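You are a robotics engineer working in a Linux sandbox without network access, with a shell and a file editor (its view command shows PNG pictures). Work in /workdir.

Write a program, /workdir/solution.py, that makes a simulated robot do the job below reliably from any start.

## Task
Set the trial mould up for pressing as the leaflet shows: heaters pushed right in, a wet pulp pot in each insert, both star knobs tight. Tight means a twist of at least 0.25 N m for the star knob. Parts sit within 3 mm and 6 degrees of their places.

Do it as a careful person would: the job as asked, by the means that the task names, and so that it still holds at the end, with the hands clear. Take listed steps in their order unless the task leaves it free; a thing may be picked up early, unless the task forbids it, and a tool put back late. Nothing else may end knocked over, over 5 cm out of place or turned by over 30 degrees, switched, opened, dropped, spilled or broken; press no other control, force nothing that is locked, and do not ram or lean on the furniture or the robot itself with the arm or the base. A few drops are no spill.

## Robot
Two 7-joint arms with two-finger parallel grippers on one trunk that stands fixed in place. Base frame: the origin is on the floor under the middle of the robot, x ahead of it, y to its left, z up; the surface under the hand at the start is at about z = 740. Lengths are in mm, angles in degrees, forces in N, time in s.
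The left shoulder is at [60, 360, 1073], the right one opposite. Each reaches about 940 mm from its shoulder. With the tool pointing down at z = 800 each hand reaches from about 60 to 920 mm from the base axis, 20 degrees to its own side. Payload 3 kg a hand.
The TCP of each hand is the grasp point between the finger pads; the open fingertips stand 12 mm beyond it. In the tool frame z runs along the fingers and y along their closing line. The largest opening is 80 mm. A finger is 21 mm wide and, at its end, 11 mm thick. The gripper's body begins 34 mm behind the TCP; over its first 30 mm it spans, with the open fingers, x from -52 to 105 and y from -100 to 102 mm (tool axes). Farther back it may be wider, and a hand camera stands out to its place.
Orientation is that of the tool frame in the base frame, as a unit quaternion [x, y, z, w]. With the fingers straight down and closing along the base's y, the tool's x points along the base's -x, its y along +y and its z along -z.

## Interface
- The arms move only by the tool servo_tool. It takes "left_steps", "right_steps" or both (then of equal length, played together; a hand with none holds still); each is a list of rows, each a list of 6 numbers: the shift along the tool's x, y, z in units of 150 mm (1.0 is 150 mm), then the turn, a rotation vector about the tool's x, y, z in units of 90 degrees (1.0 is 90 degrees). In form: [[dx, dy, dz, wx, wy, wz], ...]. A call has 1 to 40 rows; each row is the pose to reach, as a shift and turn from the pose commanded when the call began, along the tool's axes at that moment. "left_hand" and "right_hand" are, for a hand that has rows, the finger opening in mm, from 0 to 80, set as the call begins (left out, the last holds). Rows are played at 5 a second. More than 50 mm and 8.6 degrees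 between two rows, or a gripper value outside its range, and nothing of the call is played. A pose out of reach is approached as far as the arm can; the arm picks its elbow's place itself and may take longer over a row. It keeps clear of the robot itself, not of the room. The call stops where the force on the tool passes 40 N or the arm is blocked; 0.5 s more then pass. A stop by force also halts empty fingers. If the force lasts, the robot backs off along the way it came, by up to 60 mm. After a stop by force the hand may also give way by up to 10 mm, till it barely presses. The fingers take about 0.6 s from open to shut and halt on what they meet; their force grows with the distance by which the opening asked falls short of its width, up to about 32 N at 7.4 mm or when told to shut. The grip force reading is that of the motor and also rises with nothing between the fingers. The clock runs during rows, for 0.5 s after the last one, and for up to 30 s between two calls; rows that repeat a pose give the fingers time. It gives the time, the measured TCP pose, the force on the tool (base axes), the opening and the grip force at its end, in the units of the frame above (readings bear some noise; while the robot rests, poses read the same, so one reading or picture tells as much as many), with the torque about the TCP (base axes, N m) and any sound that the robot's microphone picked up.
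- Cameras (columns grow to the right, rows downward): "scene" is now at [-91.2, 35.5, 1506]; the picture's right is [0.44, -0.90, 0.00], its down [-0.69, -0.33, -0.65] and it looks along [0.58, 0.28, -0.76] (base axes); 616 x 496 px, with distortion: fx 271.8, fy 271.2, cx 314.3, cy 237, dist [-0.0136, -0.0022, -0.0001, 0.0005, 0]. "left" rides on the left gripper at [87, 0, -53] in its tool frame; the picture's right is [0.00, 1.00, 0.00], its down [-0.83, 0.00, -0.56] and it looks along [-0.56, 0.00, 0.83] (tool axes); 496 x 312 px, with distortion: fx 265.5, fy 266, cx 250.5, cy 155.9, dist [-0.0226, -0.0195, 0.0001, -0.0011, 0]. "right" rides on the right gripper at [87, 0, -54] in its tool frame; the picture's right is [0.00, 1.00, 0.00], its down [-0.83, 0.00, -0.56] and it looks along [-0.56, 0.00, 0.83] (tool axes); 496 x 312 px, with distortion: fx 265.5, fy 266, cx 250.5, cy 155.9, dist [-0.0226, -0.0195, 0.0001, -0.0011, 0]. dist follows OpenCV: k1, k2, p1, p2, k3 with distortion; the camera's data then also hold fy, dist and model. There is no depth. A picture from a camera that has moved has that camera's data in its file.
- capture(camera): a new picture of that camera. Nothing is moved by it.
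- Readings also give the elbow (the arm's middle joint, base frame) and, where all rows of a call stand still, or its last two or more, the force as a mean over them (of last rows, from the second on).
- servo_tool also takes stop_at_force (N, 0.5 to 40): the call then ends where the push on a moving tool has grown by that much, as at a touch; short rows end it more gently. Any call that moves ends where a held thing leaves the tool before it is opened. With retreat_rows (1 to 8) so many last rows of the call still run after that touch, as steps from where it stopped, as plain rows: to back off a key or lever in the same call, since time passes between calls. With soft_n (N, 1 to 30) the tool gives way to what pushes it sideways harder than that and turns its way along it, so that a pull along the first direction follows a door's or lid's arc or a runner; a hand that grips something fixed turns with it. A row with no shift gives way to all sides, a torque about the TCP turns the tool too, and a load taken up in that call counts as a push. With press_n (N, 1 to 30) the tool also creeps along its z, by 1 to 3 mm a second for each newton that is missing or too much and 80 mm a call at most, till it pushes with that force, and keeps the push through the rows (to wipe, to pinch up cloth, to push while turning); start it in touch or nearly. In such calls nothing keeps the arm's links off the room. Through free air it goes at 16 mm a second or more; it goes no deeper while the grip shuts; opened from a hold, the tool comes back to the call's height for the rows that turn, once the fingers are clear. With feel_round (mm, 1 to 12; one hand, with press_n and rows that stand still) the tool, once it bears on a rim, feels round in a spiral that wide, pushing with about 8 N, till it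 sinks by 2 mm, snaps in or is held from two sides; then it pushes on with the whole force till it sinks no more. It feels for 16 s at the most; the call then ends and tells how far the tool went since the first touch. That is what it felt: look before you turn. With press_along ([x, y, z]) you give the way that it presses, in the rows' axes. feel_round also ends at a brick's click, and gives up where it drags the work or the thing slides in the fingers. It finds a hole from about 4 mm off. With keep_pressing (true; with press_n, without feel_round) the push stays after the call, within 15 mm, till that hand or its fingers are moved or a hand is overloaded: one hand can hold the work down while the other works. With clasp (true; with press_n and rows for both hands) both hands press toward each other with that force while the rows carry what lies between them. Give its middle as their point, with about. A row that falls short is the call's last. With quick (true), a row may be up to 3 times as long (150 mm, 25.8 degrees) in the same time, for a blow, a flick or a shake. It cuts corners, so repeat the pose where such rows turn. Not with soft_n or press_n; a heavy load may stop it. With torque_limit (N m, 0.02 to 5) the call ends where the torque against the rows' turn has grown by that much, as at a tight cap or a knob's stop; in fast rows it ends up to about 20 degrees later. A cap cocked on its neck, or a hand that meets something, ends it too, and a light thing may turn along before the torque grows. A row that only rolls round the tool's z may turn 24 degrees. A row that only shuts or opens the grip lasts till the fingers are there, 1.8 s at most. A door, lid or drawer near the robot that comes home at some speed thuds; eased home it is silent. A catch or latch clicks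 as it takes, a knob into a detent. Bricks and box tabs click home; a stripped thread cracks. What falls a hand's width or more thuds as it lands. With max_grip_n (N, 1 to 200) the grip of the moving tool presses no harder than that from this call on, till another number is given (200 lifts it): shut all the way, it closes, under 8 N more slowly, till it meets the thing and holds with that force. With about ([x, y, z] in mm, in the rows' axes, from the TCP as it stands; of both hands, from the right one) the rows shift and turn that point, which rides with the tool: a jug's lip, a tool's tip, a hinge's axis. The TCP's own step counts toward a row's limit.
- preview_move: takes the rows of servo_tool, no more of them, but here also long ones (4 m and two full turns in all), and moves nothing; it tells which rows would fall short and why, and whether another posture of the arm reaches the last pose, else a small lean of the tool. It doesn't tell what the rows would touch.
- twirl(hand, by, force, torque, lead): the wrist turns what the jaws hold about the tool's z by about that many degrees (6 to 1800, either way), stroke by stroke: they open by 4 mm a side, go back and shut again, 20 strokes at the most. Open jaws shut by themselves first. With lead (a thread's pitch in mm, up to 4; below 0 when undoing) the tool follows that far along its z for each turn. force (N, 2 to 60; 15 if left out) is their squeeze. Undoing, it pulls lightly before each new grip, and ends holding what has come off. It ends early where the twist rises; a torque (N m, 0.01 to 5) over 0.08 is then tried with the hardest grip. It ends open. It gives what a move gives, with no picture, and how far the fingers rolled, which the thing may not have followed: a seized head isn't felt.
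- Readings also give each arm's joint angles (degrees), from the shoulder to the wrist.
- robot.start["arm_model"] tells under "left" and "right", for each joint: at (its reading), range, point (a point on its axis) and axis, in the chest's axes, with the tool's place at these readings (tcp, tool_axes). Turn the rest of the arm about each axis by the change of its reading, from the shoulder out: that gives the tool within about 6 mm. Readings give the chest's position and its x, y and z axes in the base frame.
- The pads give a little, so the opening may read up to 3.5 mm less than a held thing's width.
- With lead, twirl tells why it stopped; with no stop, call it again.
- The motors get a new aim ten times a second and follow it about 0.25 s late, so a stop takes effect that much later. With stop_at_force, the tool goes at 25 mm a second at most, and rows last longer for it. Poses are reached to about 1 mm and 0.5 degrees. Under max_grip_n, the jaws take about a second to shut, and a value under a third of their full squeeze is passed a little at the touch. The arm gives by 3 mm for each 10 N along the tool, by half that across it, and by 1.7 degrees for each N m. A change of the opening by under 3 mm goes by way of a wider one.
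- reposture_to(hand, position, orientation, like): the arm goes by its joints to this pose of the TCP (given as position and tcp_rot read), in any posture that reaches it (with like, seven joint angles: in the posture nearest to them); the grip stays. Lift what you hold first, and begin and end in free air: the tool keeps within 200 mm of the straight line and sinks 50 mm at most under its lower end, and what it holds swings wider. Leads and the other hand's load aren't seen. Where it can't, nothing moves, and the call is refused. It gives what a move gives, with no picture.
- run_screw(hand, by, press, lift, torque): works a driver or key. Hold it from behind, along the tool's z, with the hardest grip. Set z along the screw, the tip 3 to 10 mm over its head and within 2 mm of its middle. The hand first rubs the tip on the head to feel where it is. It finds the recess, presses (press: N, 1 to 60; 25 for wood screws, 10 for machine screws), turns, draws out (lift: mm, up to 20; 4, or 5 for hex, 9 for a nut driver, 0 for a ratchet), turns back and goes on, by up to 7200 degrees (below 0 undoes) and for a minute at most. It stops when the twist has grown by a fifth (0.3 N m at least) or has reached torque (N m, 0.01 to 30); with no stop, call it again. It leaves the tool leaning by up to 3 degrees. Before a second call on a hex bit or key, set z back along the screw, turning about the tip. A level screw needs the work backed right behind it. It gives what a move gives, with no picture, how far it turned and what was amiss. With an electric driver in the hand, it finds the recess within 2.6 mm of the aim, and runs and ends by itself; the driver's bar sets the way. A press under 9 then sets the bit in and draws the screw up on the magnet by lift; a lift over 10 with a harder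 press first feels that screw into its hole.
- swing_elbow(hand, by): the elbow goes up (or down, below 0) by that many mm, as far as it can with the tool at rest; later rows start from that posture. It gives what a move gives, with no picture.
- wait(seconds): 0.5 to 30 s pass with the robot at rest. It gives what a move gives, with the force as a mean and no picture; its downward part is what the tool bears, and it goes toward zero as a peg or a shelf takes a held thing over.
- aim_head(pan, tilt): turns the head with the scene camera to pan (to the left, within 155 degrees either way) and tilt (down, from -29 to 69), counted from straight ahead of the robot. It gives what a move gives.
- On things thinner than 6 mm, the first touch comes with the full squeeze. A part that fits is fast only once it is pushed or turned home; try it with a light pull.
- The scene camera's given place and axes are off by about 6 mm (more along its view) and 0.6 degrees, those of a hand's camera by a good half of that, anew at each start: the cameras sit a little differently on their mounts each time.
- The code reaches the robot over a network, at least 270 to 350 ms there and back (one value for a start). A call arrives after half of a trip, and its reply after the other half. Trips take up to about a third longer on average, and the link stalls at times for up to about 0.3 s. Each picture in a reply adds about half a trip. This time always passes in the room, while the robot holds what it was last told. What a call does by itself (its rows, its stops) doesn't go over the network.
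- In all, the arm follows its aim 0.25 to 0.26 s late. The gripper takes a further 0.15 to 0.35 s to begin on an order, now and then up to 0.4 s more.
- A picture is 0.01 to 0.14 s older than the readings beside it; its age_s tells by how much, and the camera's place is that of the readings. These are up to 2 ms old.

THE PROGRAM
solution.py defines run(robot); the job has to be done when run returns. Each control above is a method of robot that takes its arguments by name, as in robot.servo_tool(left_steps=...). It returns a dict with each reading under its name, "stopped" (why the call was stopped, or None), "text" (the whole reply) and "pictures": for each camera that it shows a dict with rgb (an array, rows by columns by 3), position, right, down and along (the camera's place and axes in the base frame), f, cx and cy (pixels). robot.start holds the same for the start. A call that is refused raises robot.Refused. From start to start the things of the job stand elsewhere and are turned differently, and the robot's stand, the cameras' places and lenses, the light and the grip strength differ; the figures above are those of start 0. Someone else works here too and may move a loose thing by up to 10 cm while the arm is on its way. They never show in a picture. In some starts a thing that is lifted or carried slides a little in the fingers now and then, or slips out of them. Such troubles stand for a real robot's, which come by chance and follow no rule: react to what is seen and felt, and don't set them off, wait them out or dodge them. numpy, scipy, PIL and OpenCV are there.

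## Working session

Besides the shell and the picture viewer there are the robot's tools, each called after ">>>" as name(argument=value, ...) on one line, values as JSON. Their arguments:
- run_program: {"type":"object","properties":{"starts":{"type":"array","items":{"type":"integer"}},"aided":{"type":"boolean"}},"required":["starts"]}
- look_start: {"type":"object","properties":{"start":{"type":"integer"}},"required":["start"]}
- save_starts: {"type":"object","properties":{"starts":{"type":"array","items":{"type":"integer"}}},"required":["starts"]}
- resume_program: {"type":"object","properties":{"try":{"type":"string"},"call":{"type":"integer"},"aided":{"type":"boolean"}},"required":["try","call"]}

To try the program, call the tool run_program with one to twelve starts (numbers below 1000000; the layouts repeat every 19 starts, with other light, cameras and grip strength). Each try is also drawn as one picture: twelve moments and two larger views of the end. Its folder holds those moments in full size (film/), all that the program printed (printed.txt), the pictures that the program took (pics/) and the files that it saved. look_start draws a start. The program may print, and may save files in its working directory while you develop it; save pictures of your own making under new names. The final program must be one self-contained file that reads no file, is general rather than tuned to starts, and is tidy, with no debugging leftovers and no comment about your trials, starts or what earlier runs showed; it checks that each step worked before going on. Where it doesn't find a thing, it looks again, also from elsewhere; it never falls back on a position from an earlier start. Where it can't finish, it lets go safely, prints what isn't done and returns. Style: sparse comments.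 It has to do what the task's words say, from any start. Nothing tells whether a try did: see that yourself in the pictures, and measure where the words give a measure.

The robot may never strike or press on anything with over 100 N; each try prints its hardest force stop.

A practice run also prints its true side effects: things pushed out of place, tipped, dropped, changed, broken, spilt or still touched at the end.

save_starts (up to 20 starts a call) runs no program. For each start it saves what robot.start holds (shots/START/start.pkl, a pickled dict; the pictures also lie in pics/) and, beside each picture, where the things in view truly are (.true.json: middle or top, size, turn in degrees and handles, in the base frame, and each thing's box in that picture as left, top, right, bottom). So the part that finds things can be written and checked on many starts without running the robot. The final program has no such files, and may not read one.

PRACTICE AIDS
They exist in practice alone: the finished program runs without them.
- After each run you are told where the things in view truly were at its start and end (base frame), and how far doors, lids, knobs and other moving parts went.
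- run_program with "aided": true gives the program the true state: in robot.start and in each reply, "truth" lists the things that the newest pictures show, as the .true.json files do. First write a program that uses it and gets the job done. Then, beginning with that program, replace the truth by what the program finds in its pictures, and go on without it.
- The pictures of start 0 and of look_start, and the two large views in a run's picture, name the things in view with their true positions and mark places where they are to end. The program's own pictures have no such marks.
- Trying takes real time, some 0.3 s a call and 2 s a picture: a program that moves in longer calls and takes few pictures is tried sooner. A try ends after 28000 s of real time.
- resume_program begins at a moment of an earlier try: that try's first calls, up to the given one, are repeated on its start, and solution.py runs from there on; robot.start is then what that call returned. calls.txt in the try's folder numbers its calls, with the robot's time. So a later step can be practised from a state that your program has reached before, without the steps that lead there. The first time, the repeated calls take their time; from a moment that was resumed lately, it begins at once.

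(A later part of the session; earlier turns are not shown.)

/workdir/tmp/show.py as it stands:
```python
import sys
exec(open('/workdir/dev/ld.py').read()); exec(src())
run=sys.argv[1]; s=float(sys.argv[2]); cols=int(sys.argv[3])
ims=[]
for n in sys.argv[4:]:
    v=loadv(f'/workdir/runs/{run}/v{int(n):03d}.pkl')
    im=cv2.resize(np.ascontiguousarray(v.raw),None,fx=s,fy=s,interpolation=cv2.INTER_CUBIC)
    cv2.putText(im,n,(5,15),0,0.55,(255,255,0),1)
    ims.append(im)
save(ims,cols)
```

```bash
cd /workdir && cat dev/lg.py dev/st.py dev/ld.py dev/show.py; grep -n "tighten" runs/050_start86/log.txt | cut -c1-420
```

```text
import sys,re
L=open(f'/workdir/runs/{sys.argv[1]}/log.txt').read().split('\n')
t0,t1=float(sys.argv[2]),float(sys.argv[3]); t=0; x=len(sys.argv)>4
for l in L:
    m=re.match(r'  M ([\d.]+)',l)
    if m: t=float(m[1])
    if t0<=t<=t1 and 'survey<' not in l and not re.match(r'  P v\d+$',l) and not l.startswith(('leaflet','calib')) and (x or 'anchor<' not in l and not l.startswith(('base fit','plates'))):
        l=l.replace('play<','').replace('move<','').replace('<complete','').replace("stopped in row","row").replace("the force on the tool changed by as much as was asked; the commanded pose now li","TOUCH")
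        if not x: l=re.sub(r' r \[.*?\]','',l); l=re.sub(r' T \[.*?\]','',l); l=re.sub(r' J \[.*?\]','',l); l=re.sub(r'(<\w+)(<\w+)+',r'\1',l); l=re.sub(r'(\d)\.0\b',r'\1',l)
        l=re.sub(r'\((left|right) hand\)','',l); l=re.sub(r'\s+',' ',l).replace('[ ','[').replace(' ]',']').replace(', ',' ').replace(' aim','')
        print(l[:330 if x else 170])
import sys,glob,re
for d in sorted(glob.glob(f'/workdir/runs/{sys.argv[1]}_*')):
    L=open(d+'/log.txt').read().split('\n')
    step=[l for l in L if l.startswith('STEP')][-1]
    print(d.split('/')[-1],step,[l[8:60] for l in L if l.startswith('SETBACK')])
import pickle,sys,glob,time
def src(*n): return ''.join(open(f).read() for f in sorted(glob.glob('/workdir/src/*.py')) if not n or f.split('/')[-1][0] in n)
class _D:
    def log(s,*a):
        if VERB: print(*a)
VERB=False
DBG=_D()
def loadv(f,mount=None,tint=None):
    d=pickle.load(open(f,'rb')); pic=dict(d['pic']); pic['rgb']=cv2.imdecode(np.frombuffer(pic['rgb'],np.uint8),1)[:,:,::-1]
    p,R=d['measured']; a,A=d['aim'][:2]; t=0.7 if d['anchored'] and norm(p-a)<4 else 1
    v=View(pic,a+t*(p-a),turn(t*rotvec(R@A.T))@A,d['width'],d['mount'] if mount is None else mount); v.d=d; v.truth=d['truth']; v.hand=d['hand']; v.raw=pic['rgb']; v.file=f
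    if hasattr(v,'set_tint'): v.set_tint(d['tint'] if tint is None else tint)
    return v
def draw(v,P,s=3,col=(255,0,0),im=None):
    if im is None: im=cv2.resize(np.ascontiguousarray(v.raw),None,fx=s,fy=s,interpolation=cv2.INTER_CUBIC)
    for u in v.project(P): cv2.circle(im,tuple(np.round((np.clip(u,-99,999)+.5)*s*16-8).astype(int).tolist()),16,col,-1,cv2.LINE_AA,4)
    return im
def save(ims,cols=2,out='/workdir/tmp/m.png'):
    H=max(i.shape[0] for i in ims); W=max(i.shape[1] for i in ims); M=np.zeros(((len(ims)+cols-1)//cols*H,cols*W,3),np.uint8)
    for k,im in enumerate(ims): M[k//cols*H:k//cols*H+im.shape[0],k%cols*W:k%cols*W+im.shape[1]]=im
    cv2.imwrite(out,M[:,:,::-1])
def survey(run,n=12):
    V=[loadv(f,NOMINAL_MOUNT) for f in sorted(glob.glob(f'/workdir/runs/{run}/v*.pkl'))[:n]]
    for h in('left','right'):
        W=[v for v in V if v.hand==h]; m=calibrate(W)
        for v in W: v.place(m)
        t=table_tint(W)
        for v in W: v.set_tint(t); v.mount=m; v.tint=t
    T=[]
    for v in V:
        for t in v.truth or []:
            if not any(t['name']==u['name'] and norm(vec(*t['centre'])-u['centre'])<6 for u in T): T.append(t)
    return V,T
def cached(run):
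    import os
    f=f'/workdir/tmp/sv_{run}.pkl'
    if not os.path.exists(f): pickle.dump(survey(run),open(f,'wb'))
    return pickle.load(open(f,'rb'))
import sys
exec(open('/workdir/dev/ld.py').read()); exec(src())
ims=[]
for a in sys.argv[3:]:
    r,n=a.split(':'); v=loadv(glob.glob(f'/workdir/runs/{r.split("_")[0]}_start{r.split("_")[1]}/v{int(n):03d}.pkl')[0])
    s=float(sys.argv[1]); im=cv2.resize(np.ascontiguousarray(v.raw),None,fx=s,fy=s,interpolation=cv2.INTER_CUBIC)
    cv2.putText(im,a,(5,15),0,0.55,(255,255,0),1); ims.append(im)
save(ims,int(sys.argv[2]))
405:  M 744.2 r tighten<fit_knob<advance<persist aim [605.1 140.  859.8] 90 0 0 d [ 0.7 -0.9 -2.6] r [ 0.  -0.3 -0.2] F [-0.1, 0.2, 1.1] T [-0.03, 0.01, -0.02] w 55.6 0.1 J [29, 50, 19, 77, -18, 56, -38] ['fingers rolled: 900.0', 'strokes: 7']
406:  M 809.4 r tighten<fit_knob<advance<persist aim [605.8 139.1 857.2] 90 0 -0 d [-1.9  0.5 -4.7] r [ 0.5 -0.5 -0.5] F [0.0, -0.3, -0.3] T [0.04, -0.02, 0.01] w 56.4 0.0 J [29, 50, 19, 78, -18, 54, -38] ['fingers rolled: 900.0', 'strokes: 7']
407:  M 837.9 r tighten<fit_knob<advance<persist aim [603.9 139.6 852.5] 89 0 -1 d [ 0.9  1.4 -1.7] r [   1.2    0.7 -137.5] F [0.4, 0.1, -0.2] T [0.02, 0.02, 0.01] w 55.7 0.0 J [47, 49, -6, 77, 5, 54, 88] ['fingers rolled: 300.0', 'strokes: 4', 'stopped: it turns too hard, or the strokes slip, at about 0.32 N m']
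408:  M 898.8 r tighten<fit_knob<advance<persist aim [604.8 141.  850.8] -48 0 0 d [0.8 0.4 6.1] r [ -0.1   0.3 -19.8] F [-1.2, -0.2, -0.2] T [-0.01, -0.02, 0.01] w 55.1 0.0 J [49, 49, -9, 77, 8, 55, 107] ['fingers rolled: 740.0', 'strokes: 5']
409:  M 970.9 r tighten<fit_knob<advance<persist aim [605.6 141.4 856.9] -68 0 -0 d [ 0.8 -4.7  2.3] r [-0.1  0.2 -0. ] F [0.2, -0.2, -0.6] T [0.01, 0.02, 0.03] w 55.7 0.0 J [49, 49, -9, 77, 8, 55, 106] ['fingers rolled: 900.0', 'strokes: 6']
410:  M 1031.2 r tighten<fit_knob<advance<persist aim [606.4 136.7 859.2] -68 0 -0 d [-0.7  3.   4.2] r [ 0.4 -0.1  0.6] F [0.2, 0.6, 0.2] T [0.0, -0.03, -0.01] w 55.7 0.1 J [49, 48, -8, 77, 8, 55, 106] ['fingers rolled: 720.0', 'strokes: 5']
411:  M 1092.1 r tighten<fit_knob<advance<persist aim [605.7 139.7 863.4] -67 -0 -0 d [ 1.  -1.   0.9] r [ 0.2  0.  -0.3] F [-0.1, -0.4, 0.1] T [0.0, 0.01, 0.02] w 54.3 0.0 J [48, 48, -8, 77, 8, 55, 106] ['fingers rolled: 720.0', 'strokes: 5']
453:  M 1151.1 l play<move<travel<tighten aim [603.8 139.7 892. ] -90 0 0 d [0.7 0.7 0.2] r [-0.2  0.  -0.1] F [-0.7, 0.4, 0.0] T [-0.01, 0.01, 0.01] w 55.5 0.1 J [4, 22, 19, 119, -10, 40, -61] 
454:  M 1153.8 l play<touch<tighten<mend aim [603.8 139.7 855. ] -90 0 0 d [ 0.2 -0.3 -0.3] r [-0.1 -0.1 -0.1] F [-0.4, -0.9, 0.1] T [-0.02, 0.02, 0.0] w 55.5 0.0 J [5, 26, 17, 119, -12, 36, -60] 
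455:  M 1216.6 l tighten<mend<advance<persist aim [603.8 139.7 855. ] -90 0 0 d [ 2.5 -1.1  5. ] r [  -0.    -0.4 -128.7] F [-1.1, -0.5, 1.2] T [0.04, 0.0, -0.03] w 55.4 0.1 J [-20, 33, 43, 117, -33, 42, -175] ['fingers rolled: 660.0', 'strokes: 7', 'stopped: the twist at the wrist rose to the torque asked for']
477:  M 1316.3 l tighten<fit_knob<advance<persist aim [604.4 359.9 859.3] -90 0 0 d [ 1.  -0.7 -1.9] r [-0.1  0.1 -0.6] F [-0.6, 0.0, -0.2] T [-0.01, 0.05, -0.02] w 55.7 0.0 J [-19, 20, 18, 128, -11, 33, -83] ['fingers rolled: 900.0', 'strokes: 7']
478:  M 1381.8 l tighten<fit_knob<advance<persist aim [605.4 359.2 857.4] -91 0 -0 d [-0.4  0.8 -1.8] r [-0.5  0.  -0.3] F [1.0, 0.2, 0.1] T [-0.04, -0.01, -0.04] w 56.7 0.0 J [-19, 21, 18, 128, -11, 32, -84] ['fingers rolled: 900.0', 'strokes: 7']
479:  M 1435.3 l tighten<fit_knob<advance<persist aim [605.  360.  855.6] -91 1 -0 d [-0.2  0.2  0.9] r [  0.5  -0.5 -62.9] F [0.0, 0.0, 0.3] T [-0.01, 0.02, -0.01] w 56.3 0.1 J [-31, 22, 30, 128, -20, 34, -140] ['fingers rolled: 591.0', 'strokes: 6', 'stopped: it turns too hard, or the strokes slip, at about 0.38 N m']
480:  M 1495.6 l tighten<fit_knob<advance<persist aim [604.8 360.2 856.5] -154 -0 0 d [-3.1  0.1  7.5] r [  0.7  -0.4 -69.9] F [0.6, 0.0, 0.4] T [-0.01, -0.01, -0.02] w 55.7 0.0 J [-42, 24, 41, 128, -27, 35, -205] ['fingers rolled: 790.0', 'strokes: 5']
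481:  M 1563.8 l tighten<fit_knob<advance<persist aim [601.7 360.3 864. ] -224 -0 -1 d [2.9 1.3 0.9] r [-0.4 -0.3 -0.6] F [-0.3, 0.2, 0.9] T [-0.01, 0.01, 0.0] w 55.2 0.0 J [-41, 24, 40, 128, -26, 35, -206] ['fingers rolled: 900.0', 'strokes: 6']
482:  M 1609.7 l tighten<fit_knob<advance<persist aim [604.6 361.6 864.9] -224 -1 -1 d [-3.8 -1.9 -1.1] r [-0.8  0.9 54.5] F [0.0, 0.3, -0.5] T [0.01, 0.02, 0.04] w 55.1 0.0 J [-32, 21, 31, 129, -18, 34, -157] ['fingers rolled: 311.0', 'strokes: 4', 'stopped: the twist at the wrist rose to the torque asked for']
```

```bash
cd /workdir && for r in 050_start85 050_start87; do echo $r; grep -n "tighten" runs/$r/log.txt | cut -c1-420; done; cat dev/ex28.py; cat dev/ex29.py
```

```text
050_start85
397:  M 732.4 r tighten<fit_knob<advance<persist aim [655.4  38.2 859.3] 90 0 0 d [ 0.5  1.8 -3.6] r [-0.5 -0.8 -1.5] F [-0.1, 0.2, 0.0] T [-0.02, 0.0, 0.02] w 55.2 0.0 J [21, 45, 16, 85, -16, 51, -46] ['fingers rolled: 900.0', 'strokes: 7']
398:  M 793.3 r tighten<fit_knob<advance<persist aim [655.9  40.  855.7] 89 -0 -1 d [-1.2  0.4 -4.4] r [   0.9   -1.3 -171.4] F [1.2, 0.3, -0.4] T [-0.01, 0.02, -0.01] w 55.6 0.1 J [44, 46, -12, 84, 11, 52, 111] ['fingers rolled: 890.0', 'strokes: 6']
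399:  M 856.4 r tighten<fit_knob<advance<persist aim [654.7  40.4 851.3] -83 0 -0 d [-0.8 -0.4 -0.8] r [  -0.5   -1.2 -175.7] F [0.5, -0.2, 0.3] T [-0.02, -0.04, 0.01] w 54.7 0.1 J [18, 47, 21, 84, -20, 53, -57] ['fingers rolled: 415.0', 'strokes: 6', 'stopped: the twist at the wrist rose to the torque asked for']
442:  M 1032.8 l tighten<fit_knob<advance<persist aim [655.4 258.8 860.6] -90 0 0 d [-0.7  1.2 -2.2] r [-0.4  0.4 -1.3] F [-0.4, -0.3, 0.6] T [-0.02, 0.02, 0.01] w 56.8 0.0 J [-7, 28, 17, 115, -12, 39, -74] ['fingers rolled: 900.0', 'strokes: 7']
443:  M 1103.8 l tighten<fit_knob<advance<persist aim [654.7 260.  858.4] -91 0 -0 d [ 1.2  1.6 -2.1] r [ 0.   0.3 -1. ] F [0.2, 0.2, 0.5] T [0.01, 0.01, 0.02] w 56.5 0.1 J [-9, 28, 19, 115, -13, 39, -74] ['fingers rolled: 900.0', 'strokes: 7']
444:  M 1159.1 l tighten<fit_knob<advance<persist aim [655.9 261.6 856.3] -92 0 -1 d [ 0.3 -2.3 -0.9] r [ 0.1  0.5 30.2] F [-0.3, -0.9, -0.5] T [-0.01, -0.01, 0.01] w 56.0 0.0 J [-4, 28, 14, 115, -9, 39, -47] ['fingers rolled: 504.0', 'strokes: 6', 'stopped: the twist at the wrist rose to the torque asked for']
050_start87
487:  M 874.8 r tighten<fit_knob<advance<persist aim [604.8  -8.7 858.4] 90 0 0 d [-0.7 -1.   0. ] r [  0.5  -0.3 179.2] F [-1.3, -0.5, 0.5] T [-0.01, 0.01, 0.01] w 55.1 0.1 J [50, 35, -19, 104, 16, 44, 114] ['fingers rolled: 900.0', 'strokes: 6']
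488:  M 943.5 r tighten<fit_knob<advance<persist aim [604.1  -9.7 858.4] -91 -0 -0 d [ 0.6 -0.9 -2.7] r [ 0.1 -0.6 -0.7] F [0.6, -0.3, -0.8] T [0.01, 0.04, -0.01] w 55.6 0.0 J [46, 34, -14, 105, 12, 42, 117] ['fingers rolled: 900.0', 'strokes: 6']
489:  M 995.4 r tighten<fit_knob<advance<persist aim [604.7 -10.6 855.7] -92 -0 0 d [ 0.7  0.8 -1.9] r [ -1.   -1.2 147.6] F [-0.4, -0.8, -0.8] T [0.02, 0.03, 0.0] w 54.7 0.0 J [19, 34, 14, 105, -12, 41, -16] ['fingers rolled: 390.0', 'strokes: 5', 'stopped: the twist at the wrist rose to the torque asked for']
529:  M 1141.7 l tighten<fit_knob<advance<persist aim [605.1 211.2 858.6] -90 0 0 d [-0.3 -0.9 -2.2] r [-0.1  0.6 -1.7] F [-0.4, -0.1, 0.1] T [-0.03, 0.01, -0.01] w 54.8 0.1 J [-5, 24, 20, 123, -13, 36, -67] ['fingers rolled: 900.0', 'strokes: 7']
530:  M 1210.7 l tighten<fit_knob<advance<persist aim [604.8 210.3 856.4] -92 0 -1 d [ 0.5  0.6 -3.5] r [ 0.1  0.6 -2.1] F [-0.2, 0.0, -0.3] T [0.0, 0.01, -0.02] w 54.8 0.0 J [-6, 24, 21, 123, -14, 36, -69] ['fingers rolled: 900.0', 'strokes: 7']
531:  M 1241.9 l tighten<fit_knob<advance<persist aim [605.3 210.9 852.9] -94 0 -1 d [-0.3 -0.3 -0.5] r [  -1.7    0.5 -127. ] F [0.2, 0.1, 0.4] T [0.02, 0.02, -0.02] w 54.7 0.0 J [-28, 31, 43, 122, -34, 41, -183] ['fingers rolled: 307.0', 'strokes: 4', 'stopped: the twist at the wrist rose to the torque asked for']

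def run(robot):
    robot.start=robot.wait(seconds=0.5); job=Job(robot)
    job.bench.base=Base(vec(603,350,0),0)
    job.base.fitted=[(k,s) for k in SEATS for s in SEATS[k]][:10]
    job.park=lambda arm,p=job.park: p(arm) if job.calibrated else None
    job.survey()
    loose=job.bench.loose; every=job.present
    job.present=lambda kind,parts=None: every(kind,[p for p in loose(kind) if p.place[1]<600 ])
    print(job.persist(job.advance,SLEEVE))

def run(robot):
    arm=Arm(robot,'left'); arm.anchor()
    arm.move(arm.line(vec(520,350,915,-90,0,0)))
    arm.anchor()
    first=True
    for b in (-50,-25,0,25,50):
      for lean in (0,-15,-30,15):
        out=[]
        for r in range(230,391,20):
            p=arm.shoulder+r*heading(b); yaw=b
            g=np.r_[p[:2],770,yaw,lean,0]; a=shifted(g,-48*tool_axes(*g[3:])[:,2]); top=np.r_[a[:2],860,a[3:]]
            poses=arm.line(top,25,False)+arm.line(a,15,False,top)+arm.line(g,10,False,a)
            try: rep=robot.preview_move(left_steps=arm.rows(poses[-40:]))
            except robot.Refused as e: print(e); return
            if first: print(rep.keys(),rep['text']); first=False
            DBG.log(b,lean,r,len(poses),rep['text'][:400].replace('\n',' | '))
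```

```bash
cd /workdir && ls runs/050_start86 | grep -v '^v[0-9]' ; cat runs/050_start86/printed.txt | tail -30; grep -n "twirl" runs/050_start86/calls.txt | cut -c1-250; grep -h "tighten" runs/*/log.txt | grep -o "stopped: .*" | sort | uniq -c
```

```text
calls.txt
film
film.png
log.txt
pics
printed.txt
solution.py
1093 SB the star knob doesn't get tight
The mould is set up for pressing.
283:283 744.2 s twirl
284:284 809.4 s twirl
285:285 837.9 s twirl
286:286 898.8 s twirl
287:287 970.9 s twirl
288:288 1031.2 s twirl
289:289 1092.1 s twirl
320:320 1216.6 s twirl
335:335 1316.3 s twirl
336:336 1381.8 s twirl
337:337 1435.3 s twirl
338:338 1495.6 s twirl
339:339 1563.8 s twirl
340:340 1609.7 s twirl
      1 stopped: it turns too hard, or the strokes slip, at about 0.32 N m']
      1 stopped: it turns too hard, or the strokes slip, at about 0.38 N m']
      2 stopped: the grip shut on nothing']
      6 stopped: the jaws are shut, and hold nothing']
     25 stopped: the twist at the wrist rose to the torque asked for']
```

```bash
cd /workdir && grep -n "SETBACK\|STEP" runs/050_start83/log.txt | head -40; python3 dev/lg.py 050_start83 0 2000 x | grep -n -B12 -m1 "SETBACK" | cut -c1-300
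```

```text
33:STEP 0 heater (-63.0, 64.0, 764.0)
81:STEP 1 heater (-63.0, 0.0, 764.0)
115:STEP 2 heater (-63.0, -64.0, 764.0)
146:STEP 3 sensor (-38.0, -32.0, 781.0)
169:STEP 4 insert (0.0, -64.0, 780.0)
182:SETBACK the insert slipped from the fingers
216:STEP 4 insert (0.0, -64.0, 780.0)
258:STEP 5 insert (0.0, 0.0, 780.0)
284:STEP 6 insert (0.0, 64.0, 780.0)
292:SETBACK grasp failed
302:SETBACK grasp failed
312:SETBACK grasp failed
322:SETBACK grasp failed
332:SETBACK grasp failed
342:SETBACK grasp failed
344:SETBACK the insert can't be taken up
378:STEP 6 insert (0.0, 64.0, 780.0)
400:SETBACK grasp failed
410:SETBACK grasp failed
420:SETBACK grasp failed
140-grasp left insert [328.05 664.65 770. -90. -0. 0.] 0 1
141- M 278.6 r travel<park [400. -500. 980.] -0 0 0 d [-1.6 0. -2.6] r [0.1 -0. 0.] F [-0.2 -0.8 -0.2] T [-0.03 -0.02 0.03] w 80.1 0.0 J [2 -27 -26 158 -16 47 -11] 
142- M 280.3 l anchor<travel<pick<fetch [392. 650. 980.] -0 0 0 d [1.7 0.1 -0.2] r [0. 0.1 -0.2] F [0.2 -0.1 0.3] T [0.01 0.04 0.01] w 20.1 0.1 J [-40 -11 -2 145 0 45 -41] 
143- M 284.8 l travel<pick [328. 664.7 818.] -90 0 0 d [-0.1 0.7 -0.1] r [0.1 -0.1 -0.] F [0.4 -0.2 -0.6] T [0.0 0.0 0.0] w 72.4 0.1 J [-50 9 2 155 -1 16 -138] 
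144- P v031 insert [328.0 665.0 760.0] y110 t0
145-sight insert [328.12 665.82 740.] [0.07 1.16 0.] 0.98 [0. 0. 0.]
146-grasp left insert [328.12 665.82 770. -90. -0. 0.] 0 1
147- M 287.6 l pick<fetch [328.1 665.8 808.4] -90 0 0 d [0.1 1.7 1.5] r [0.2 -0.2 0.1] F [0.5 -0.7 0.2] T [-0.04 -0.02 0.01] w 72.4 0.0 J [-50 11 1 154 -1 14 -138] 
148- M 290.1 l touch<pick<fetch [328.1 665.8 770.] -90 0 0 d [-0.3 -0. -0.8] r [0.1 -0.1 0.1] F [-0.7 0.2 -0.1] T [0.0 -0.01 -0.01] w 72.4 0.1 J [-50 19 1 153 -2 8 -138] 
149- M 292.2 l grip<pick<fetch [328.1 665.8 770.] -90 0 0 d [-0.1 0.1 -0.8] r [0.1 -0.1 0.1] F [0.1 0.5 -0.4] T [0.02 0.0 0.01] w 51.6 20.2 J [-50 19 1 153 -2 8 -137] 
150- P v032 insert [328.0 665.0 760.0] y111 t0
151- M 296.2 l travel<present [504.9 136. 900.] -90 0 0 d [-129.7 390.9 -80.1] r [0.1 0.2 0.2] F [0.6 0.0 0.9] T [0.06 0.05 0.03] w 0.0 15.6 J [-36 4 8 163 -2 13 -116] ['row 13 : the held thing left the tool; the commanded pose is now the measured one']
152:SETBACK the insert slipped from the fingersTraceback (most recent call last):
  File "/workdir/dev/lg.py", line 11, in <module>
    print(l[:330 if x else 170])
    ~~~~~^^^^^^^^^^^^^^^^^^^^^^^
BrokenPipeError: [Errno 32] Broken pipe
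```

```bash
cd /workdir && cat tmp/t9.py; grep -n "SETBACK\|STEP" runs/050_start84/log.txt | head -40;  grep -n "SETBACK\|STEP" runs/050_start88/log.txt | head -40
```

```text
import sys
exec(open('/workdir/dev/ld.py').read()); 
s=src().replace("        if rough.score < 0.2:","        print('rough',rough.place,rough.yaw,rough.score,norm(rough.place-view.eye))\n        if rough.score < 0.2:").replace("        found.append(replace(best, score=rate_heater(view, best)))","        found.append(replace(best, score=rate_heater(view, best))); print([(f.place,round(f.yaw),round(f.pitch),round(f.score,2)) for f in fits], found[-1])")
exec(s)
np.set_printoptions(precision=1,suppress=True,linewidth=200)
for n in (71,72,73):
    v=loadv(f'/workdir/runs/050_start84/v{n:03d}.pkl')
    print(n); h=find_heaters(v)
    t=Part(HEATER,vec(537.3,-161.3,749),-94,2); t=refine_lying(v,t,(3,3,.1,3,.1)); print('true',t,rate_heater(v,t),v.support(*outline(v,t)))
    front = facing_frame(v, t.place, t.axis)[1]
    print(np.round(v.sample(v.tone, v.project(t.place + 9 * front + vec(-6.3, 0, 4, 8)[:, None] * t.axis)),2).tolist())
33:STEP 0 heater (-63.0, 64.0, 764.0)
47:SETBACK the insert slipped from the fingers
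81:STEP 0 heater (-63.0, 64.0, 764.0)
143:SETBACK the heater slipped from the fingers
177:STEP 0 heater (-63.0, 64.0, 764.0)
278:SETBACK the heater doesn't find its bore
318:STEP 0 heater (-63.0, 64.0, 764.0)
356:SETBACK grasp failed
370:SETBACK grasp failed
390:SETBACK grasp failed
410:SETBACK grasp failed
418:SETBACK the heater can't be taken up
450:STEP 0 heater (-63.0, 64.0, 764.0)
489:SETBACK grasp failed
510:SETBACK grasp failed
530:SETBACK grasp failed
33:STEP 0 heater (-63.0, 64.0, 764.0)
46:SETBACK the insert slipped from the fingers
91:STEP 0 heater (-63.0, 64.0, 764.0)
157:STEP 1 heater (-63.0, 0.0, 764.0)
191:STEP 2 heater (-63.0, -64.0, 764.0)
222:STEP 3 sensor (-38.0, -32.0, 781.0)
248:STEP 4 insert (0.0, -64.0, 780.0)
270:STEP 5 insert (0.0, 0.0, 780.0)
292:STEP 6 insert (0.0, 64.0, 780.0)
360:SETBACK the insert isn't seen in its seat
402:STEP 6 insert (0.0, 64.0, 780.0)
418:SETBACK no insert is seen
452:STEP 6 insert (0.0, 64.0, 780.0)
467:SETBACK no insert is seen
503:STEP 6 insert (0.0, 64.0, 780.0)
520:SETBACK no insert is seen
561:STEP 6 insert (0.0, 64.0, 780.0)
576:SETBACK no insert is seen
613:STEP 6 insert (0.0, 64.0, 780.0)
629:SETBACK no insert is seen
```

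```bash
cd /workdir && sed -n 284,305p runs/050_start83/log.txt | cut -c1-330; echo; sed -n 292,362p runs/050_start88/log.txt | grep -v "^base fit\|anchor<" | cut -c1-260
```

```text
STEP 6 insert (0.0, 64.0, 780.0)
grasp left insert [315.47 493.52 770.   -90.    -0.     0.  ] 0 3
  M 470.6 l play<move<travel<pick aim [315.5 493.5 818. ] -90 0 0 d [-1.6 -3.1  0.2] r [ 0.  -0.2 -0.2] F [0.2, 0.5, -1.1] T [0.0, 0.02, 0.03] w 72.3 0.1 J [30, -7, -69, 174, -36, 10, -94] 
  P v056 insert [317.0, 496.0, 760.0] y169 t0
sight insert [317.35 497.14 740.  ] [1.87 3.62 0.  ] 0.95 [0. 0. 0.]
grasp left insert [317.35 497.14 770.   -90.    -0.     0.  ] 0 4
  M 473.5 l play<move<pick<fetch aim [317.3 497.1 808.4] -90 0 0 d [-1.6 -2.7  5.6] r [ 0.  -0.2 -0.2] F [-0.4, 0.3, 0.1] T [-0.02, 0.02, -0.04] w 72.3 0.0 J [36, -4, -73, 174, -28, 8, -99] ["left hand out of reach, approached as far as the arm can: row 2 (row 2: the arm would meet the robot's body; s"]
  M 474.5 l play<touch<pick<fetch aim [317.3 497.1 770. ] -90 -0 0 d [-1.5 -2.7 44. ] r [-0.  0.  0.] F [-0.1, 0.2, -0.2] T [0.0, -0.01, 0.01] w 72.3 0.0 J [36, -4, -73, 174, -28, 8, -99] ["left hand out of reach, approached as far as the arm can: row 1 (row 1: the arm would meet the robot's body; s"]
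SETBACK grasp failed
  M 475.5 l play<move<glide<pick aim [317.3 497.1 818. ] -90 0 0 d [ 0.2  0.8 -0.6] r [0.1 0.1 0.2] F [0.9, -1.0, 0.4] T [-0.01, 0.01, 0.01] w 72.3 0.0 J [34, -6, -72, 173, -31, 10, -97] 
grasp left insert [ 317.35  497.14  770.   -120.     -0.      0.  ] 0 1
  M 477.3 l anchor<travel<pick<fetch aim [317.3 497.1 818. ] -90 0 0 d [ 0.4 -1.6  0.2] r [0.1 0.1 0.1] F [-0.4, -0.1, -0.6] T [-0.01, -0.01, 0.0] w 72.3 0.0 J [33, -6, -71, 173, -32, 11, -96] 
  M 479.6 l play<move<travel<pick aim [317.3 497.1 818. ] -120 0 0 d [-0.9  2.2  0.3] r [ 0.   0.  -0.2] F [0.0, -0.5, 0.0] T [-0.01, 0.0, 0.0] w 72.3 0.0 J [34, -7, -74, 173, -36, 12, -124] 
  P v057 insert [317.0, 496.0, 760.0] y169 t0
sight insert [317.93 499.05 740.  ] [0.58 1.91 0.  ] 0.89 [0. 0. 0.]
grasp left insert [ 317.93  499.05  770.   -120.     -0.      0.  ] 0 3
  M 482.5 l play<move<pick<fetch aim [317.9 499.1 808.4] -120 0 0 d [-1.1 -0.9  1.5] r [ 0.   0.  -0.2] F [0.1, -0.2, -0.6] T [0.05, 0.01, -0.03] w 72.3 0.1 J [51, -2, -84, 174, -17, 7, -137] 
  M 483.5 l play<touch<pick<fetch aim [317.9 499.1 770. ] -120 0 0 d [-1.3 -0.6 39.8] r [ 0.   0.  -0.2] F [-0.5, 0.3, -0.3] T [0.03, -0.02, 0.01] w 72.3 0.1 J [51, -2, -84, 174, -17, 7, -137] ['left hand out of reach, approached as far as the arm can: row 1 (row 1: joint 4 at its end (1 is at the should']
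SETBACK grasp failed
  M 484.5 l play<move<glide<pick aim [317.9 499.1 818. ] -120 0 0 d [-0.2 -0.1  1.5] r [-0.   0.3  0. ] F [0.2, 1.0, 0.3] T [-0.01, 0.01, 0.03] w 72.3 0.1 J [35, -6, -74, 172, -33, 11, -126] 
grasp left insert [317.93 499.05 770.   -60.    -0.     0.  ] 0 1
  M 486.3 l anchor<travel<pick<fetch aim [317.9 499.1 818. ] -120 0 0 d [ 1.   0.7 -0.4] r [-0.1  0.1  0.1] F [0.1, -1.1, 0.2] T [0.01, 0.0, -0.01] w 72.3 0.1 J [36, -6, -74, 173, -32, 11, -127] 

STEP 6 insert (0.0, 64.0, 780.0)
grasp right insert [686.3  -39.49 766.   105.01  24.     0.  ] -66.0 76
  M 472.6 l play<move<travel<park aim [392. 650. 980.] -0 0 0 d [ 1.3 -2.  -0.1] r [-0.3  0.1 -0.1] F [-0.3, 0.8, -0.6] T [0.01, -0.01, 0.01] w 79.9 0.0 J [-28, -11, -13, 145, -3, 46, -39] 
  M 480.5 r play<move<travel<pick aim [691.4 -58.3 809.9] 105 24 0 d [0.8 0.6 0.1] r [ 0.1 -0.   0. ] F [0.6, -0.2, 0.0] T [-0.01, 0.04, 0.01] w 71.9 0.1 J [-4, 51, 31, 92, 1, 41, -90] 
  P v056 insert [681.0, -23.0, 766.0] y-165 t90
lying insert [(286, 0.78), (283, 0.81), (271, 0.47), (271, 0.52), (360, 0.47)]
sight insert [674.62  -6.3  765.93] [-2.87  0.35 -0.07] 0.8 [-73.85  90.05   0.  ]
grasp right insert [684.08 -38.95 765.9  106.15  24.     0.  ] -66.04551612722364 78
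  M 487.0 r play<move<pick<fetch aim [688.4 -54.  801. ] 106 24 0 d [ 0.2 -0.2 -0.7] r [ 0.1  0.  -0.2] F [-1.4, -1.4, 0.4] T [0.04, 0.01, 0.0] w 71.9 0.1 J [-4, 52, 31, 92, 0, 40, -90] 
  M 489.6 r play<touch<pick<fetch aim [684.1 -39.  765.9] 106 24 0 d [-0.3  0.2 -0.2] r [ 0.1  0.  -0.2] F [-0.3, 0.3, 0.1] T [0.01, 0.02, -0.01] w 71.9 0.0 J [-2, 57, 30, 90, -1, 38, -90] 
  M 491.7 r play<grip<pick<fetch aim [684.1 -39.  765.9] 106 24 0 d [-0.3  0.2 -0.3] r [ 0.1  0.  -0.2] F [-0.3, -0.1, 1.0] T [0.02, 0.01, -0.01] w 52.1 21.2 J [-2, 57, 30, 90, -1, 38, -90] 
  P v057 insert [680.0, -23.0, 766.0] y-166 t90
set down insert [ 520.   -240.    777.82  -28.85  -56.      0.  ] [ 525.35 -242.95  740.  ] -28.84547179024993 -0.0
  M 524.3 r play<move<travel<set_down aim [ 520.  -240.   795.8] -29 -56 0 d [2.4 1.9 1.6] r [ 0.1 -0.4  0. ] F [-0.5, -0.4, 1.1] T [0.02, -0.12, 0.04] w 51.6 20.3 J [9, 42, -6, 103, 30, 88, 15] 
  M 525.6 r play<touch<set_down<fetch aim [ 520.  -240.   771.8] -29 -56 0 d [ 0.3 -1.2 25.2] r [-0.1 -0.2  0.1] F [0.3, -0.3, -4.1] T [-0.01, -0.04, 0.01] w 51.6 20.2 J [9, 42, -6, 103, 30, 88, 16] ['stopped in row 2 (right hand): the force on the tool change
  M 527.5 r play<set_fingers<release<set_down aim [ 520. -240.  797.] -29 -56 0 d [0.8 0.9 1.2] r [-0.1 -0.2  0.1] F [-0.5, -0.3, 0.1] T [-0.03, 0.0, 0.03] w 65.7 0.1 J [9, 42, -6, 104, 30, 88, 16] 
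  M 529.1 r play<move<glide<set_down aim [ 546.1 -254.4  829.1] -29 -56 0 d [ 1.   0.3 -0.6] r [-0.2 -0.3  0.1] F [-0.9, 0.6, -0.2] T [0.01, 0.0, 0.01] w 65.7 0.0 J [8, 42, -6, 98, 28, 93, 17] 
grasp left insert [ 525.35 -242.95  770.    -88.85   -0.      0.  ] 0 11
  M 534.5 r play<move<travel<park aim [ 400. -500.  980.] -0 0 0 d [-1.8  2.8  0. ] r [-0.1 -0.2  0.3] F [-0.2, 0.7, -0.2] T [-0.04, 0.01, -0.02] w 65.7 0.1 J [0, -26, -24, 158, -14, 47, -12] 
  M 544.2 l play<move<travel<pick aim [ 525.4 -242.9  818. ] -89 0 0 d [-1.3 -0.9 -0.7] r [ 0.  -0.3 -0.2] F [0.3, 0.3, -0.2] T [0.05, 0.04, -0.02] w 72.1 0.2 J [39, 59, 21, 67, -22, 57, -27] 
  P v058 insert [514.0, -238.0, 768.0] y135 t24 r knob [535.0, -215.0, 751.0] y22 t24
lying insert [(598, 0.31), (164, 0.46), (344, 0.46), (59, 0.28), (360, 0.48)]
lying insert [(0, 0.29), (180, 0.29), (360, 0.29), (180, 0.29), (360, -0.03)]
  M 551.0 l play<move<glide<rise aim [ 525.4 -242.9  928. ] -89 0 0 d [-1.7  2.2  1.3] r [-0.1 -0.2 -0. ] F [0.6, -0.6, -0.5] T [-0.03, 0.0, -0.02] w 72.1 0.1 J [38, 50, 23, 67, -19, 66, -28] 
  P v059 insert [514.0, -238.0, 768.0] y135 t24 r knob [535.0, -215.0, 751.0] y22 t24
sight insert [ 510.1  -242.49  740.  ] [-15.25   0.46   0.  ] 0.72 [0. 0. 0.]
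grasp left insert [ 510.1  -242.49  770.    -90.     -0.      0.  ] 0 28
  M 557.5 l play<move<travel<pick aim [ 510.1 -242.5  818. ] -90 0 0 d [1.3 0.7 1.5] r [ 0.2 -0.1 -0. ] F [0.1, -0.1, -0.2] T [-0.01, 0.0, 0.01] w 72.1 0.0 J [52, 55, 2, 72, -2, 54, -36] 
  P v060 insert [514.0, -238.0, 768.0] y135 t24 r knob [535.0, -215.0, 751.0] y22 t24
lying insert [(423, 0.29), (243, 0.35), (450, 0.34), (90, 0.33), (360, 0.41)]
lying insert [(0, 0.3), (180, 0.3), (359, 0.3), (179, 0.3), (360, -0.03)]
  M 565.2 l play<move<glide<rise aim [ 510.1 -242.5  928. ] -90 0 0 d [ 0.5 -0.4  1. ] r [ 0.1 -0.1 -0. ] F [-0.1, 0.2, -0.2] T [0.0, 0.01, -0.02] w 72.1 0.2 J [51, 46, 3, 71, -2, 63, -35] 
  P v061 insert [514.0, -238.0, 768.0] y135 t24 r knob [535.0, -215.0, 751.0] y22 t24
  M 568.9 l play<move<glide<sight aim [ 510.1 -242.5  818. ] -90 0 0 d [ 0.2  1.6 -2.1] r [ 0.2 -0.1 -0. ] F [0.4, -0.6, 1.0] T [-0.02, 0.0, 0.01] w 72.1 0.1 J [52, 55, 2, 72, -2, 53, -36] 
sight insert [ 511.29 -243.74  740.  ] [ 1.19 -1.25  0.  ] 0.76 [0. 0. 0.]
grasp left insert [ 511.29 -243.74  770.    -90.     -0.      0.  ] 0 5
  M 570.9 l play<move<pick<fetch aim [ 511.3 -243.7  808.4] -90 0 0 d [-0.6 -1.7 -1.2] r [ 0.2 -0.1 -0. ] F [-1.1, 0.0, -0.1] T [0.01, -0.02, 0.0] w 72.1 0.1 J [52, 57, 2, 70, -2, 53, -36] 
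  M 573.6 l play<touch<pick<fetch aim [ 511.3 -243.7  770. ] -90 0 0 d [ 0.7  0.6 -0.6] r [ 0.2 -0.1 -0. ] F [-0.4, -0.2, 0.7] T [-0.03, -0.01, -0.02] w 72.1 0.0 J [52, 61, 2, 68, -2, 51, -36] 
  M 575.6 l play<grip<pick<fetch aim [ 511.3 -243.7  770. ] -90 0 0 d [ 0.4  1.  -0.5] r [-0.2 -0.   0.1] F [-0.8, 0.4, 0.1] T [-0.07, -0.01, 0.0] w 51.1 20.8 J [52, 61, 2, 69, -2, 50, -36] 
  P v062 insert [511.0, -236.0, 766.0] y146 t16
  M 584.4 l play<move<travel<present aim [554.8 315.4 900. ] -90 0 0 d [ 0.7  1.  -2. ] r [ 0.2  0.  -0. ] F [1.3, 0.2, -4.3] T [-0.01, 0.04, -0.01] w 51.1 21.3 J [12, 8, -7, 138, 2, 35, -86] 
  P v063 heater [527.0, 314.0, 764.0] y-90 t90 insert [556.0, 323.0, 896.0] y146 t17
  M 587.1 l play<move<glide<present aim [554.6 315.4 830.6] -90 0 0 d [0.9 0.8 0.2] r [ 0.2  0.  -0.1] F [0.2, -0.2, -4.1] T [-0.03, -0.01, 0.0] w 51.1 21.4 J [15, 17, -9, 138, 6, 25, -89] 
  M 589.1 l play<touch<fit_upright<advance aim [554.6 315.4 802.6] -90 0 0 d [ 1.5  0.1 11.8] r [ 0.2  0.  -0.1] F [-0.2, 0.5, -3.6] T [-0.03, -0.01, -0.02] w 51.1 20.8 J [14, 20, -8, 138, 7, 23, -90] ['stopped in row 6 (left hand): the force on the tool chang
  M 590.8 l play<fit_upright<advance<persist aim [554.6 315.4 814.4] -90 0 0 d [ 1.6 -0.3 -0.3] r [ 0.1 -0.2  0. ] F [-3.9, 0.3, 5.7] T [0.11, -0.06, 0.03] w 51.1 20.4 J [14, 20, -8, 138, 6, 23, -89] 
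  M 592.5 l play<touch<fit_upright<advance aim [556.2 315.1 802.6] -90 -0 0 d [ 0.   0.3 10.9] r [-0.   0.3 -0.1] F [1.5, 0.0, -4.2] T [-0.04, 0.0, 0.0] w 51.1 20.9 J [14, 20, -8, 138, 7, 23, -90] ['stopped in row 4 (left hand): the force on the tool changed b
  M 609.7 l play<fit_upright<advance<persist aim [556.2 315.1 813.5] -90 -0 0 d [-1.2 -8.4 -3.1] r [ 1.  -0.3  3. ] F [0.2, -1.2, 0.1] T [0.05, 0.01, 0.06] w 51.2 20.2 J [15, 20, -8, 138, 5, 22, -84] ['the left tool went since the first touch: [0.4, -8.4, -3.5
  M 611.3 l play<touch<fit_upright<advance aim [555.  306.7 802.6] -87 -1 1 d [0.  0.  7.6] r [ 0.3  0.  -0.2] F [0.6, -0.2, -2.1] T [-0.02, 0.02, -0.05] w 51.2 20.4 J [16, 20, -8, 138, 4, 22, -84] ['stopped in row 4 (left hand): the force on the tool changed 
  M 612.9 l play<set_fingers<release<fit_upright aim [555.  306.7 810.3] -87 -1 1 d [-0.1  0.   0. ] r [-0.5 -0.2 -0. ] F [0.5, 1.2, -1.3] T [-0.01, -0.02, 0.0] w 65.9 0.0 J [15, 20, -8, 138, 5, 22, -84] 
  M 614.6 l play<move<glide<rise aim [555.  306.7 890. ] -87 -1 1 d [ 0.1 -0.5  1.3] r [-0.5 -0.2 -0. ] F [0.7, 0.5, -0.3] T [0.01, 0.0, -0.03] w 65.9 0.1 J [16, 9, -10, 138, 1, 32, -81] 
  M 617.9 l play<move<travel<view_base aim [554.6 349.7 915. ] -90 0 0 d [-0.8  0.7 -1. ] r [ 0.1 -0.2  0.3] F [0.8, 0.0, -0.6] T [0.0, -0.03, 0.02] w 80.0 0.0 J [12, 5, -11, 138, 2, 36, -90] 
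  P v064 insert [556.0, 311.0, 805.0] y149 t13
misplaced insert [array([  2.41, -13.85,   0.  ])]
  M 620.3 l play<move<travel<view_base aim [579.9 324.7 915. ] -90 0 0 d [-1.4  0.1 -0.4] r [ 0.2 -0.2  0.3] F [0.2, -0.1, -0.6] T [-0.02, 0.0, -0.01] w 80.0 0.1 J [14, 9, -10, 133, 2, 38, -88] 
  P v065 insert [556.0, 311.0, 805.0] y149 t13
misplaced insert [array([ 0.59, -7.3 ,  0.  ])]
  M 623.0 l play<move<travel<view_base aim [524.5 364.2 915. ] -90 0 0 d [ 0.9 -0.1  0.1] r [ 0.1 -0.2  0.3] F [-0.2, 0.7, -0.4] T [0.01, 0.02, -0.02] w 80.0 0.1 J [11, 1, -12, 144, 0, 35, -90] 
  P v066
misplaced insert [array([ 2.86, -7.89,  0.  ])]
SETBACK the insert isn't seen in its seat
  M 627.6 l play<move<travel<park aim [392. 650. 980.] -0 0 0 d [-0.9  0.  -0.7] r [-0.  -0.1  0.1] F [0.1, -0.2, 0.2] T [0.0, -0.05, 0.03] w 80.0 0.1 J [-14, -12, -27, 146, -8, 45, -35] 
```

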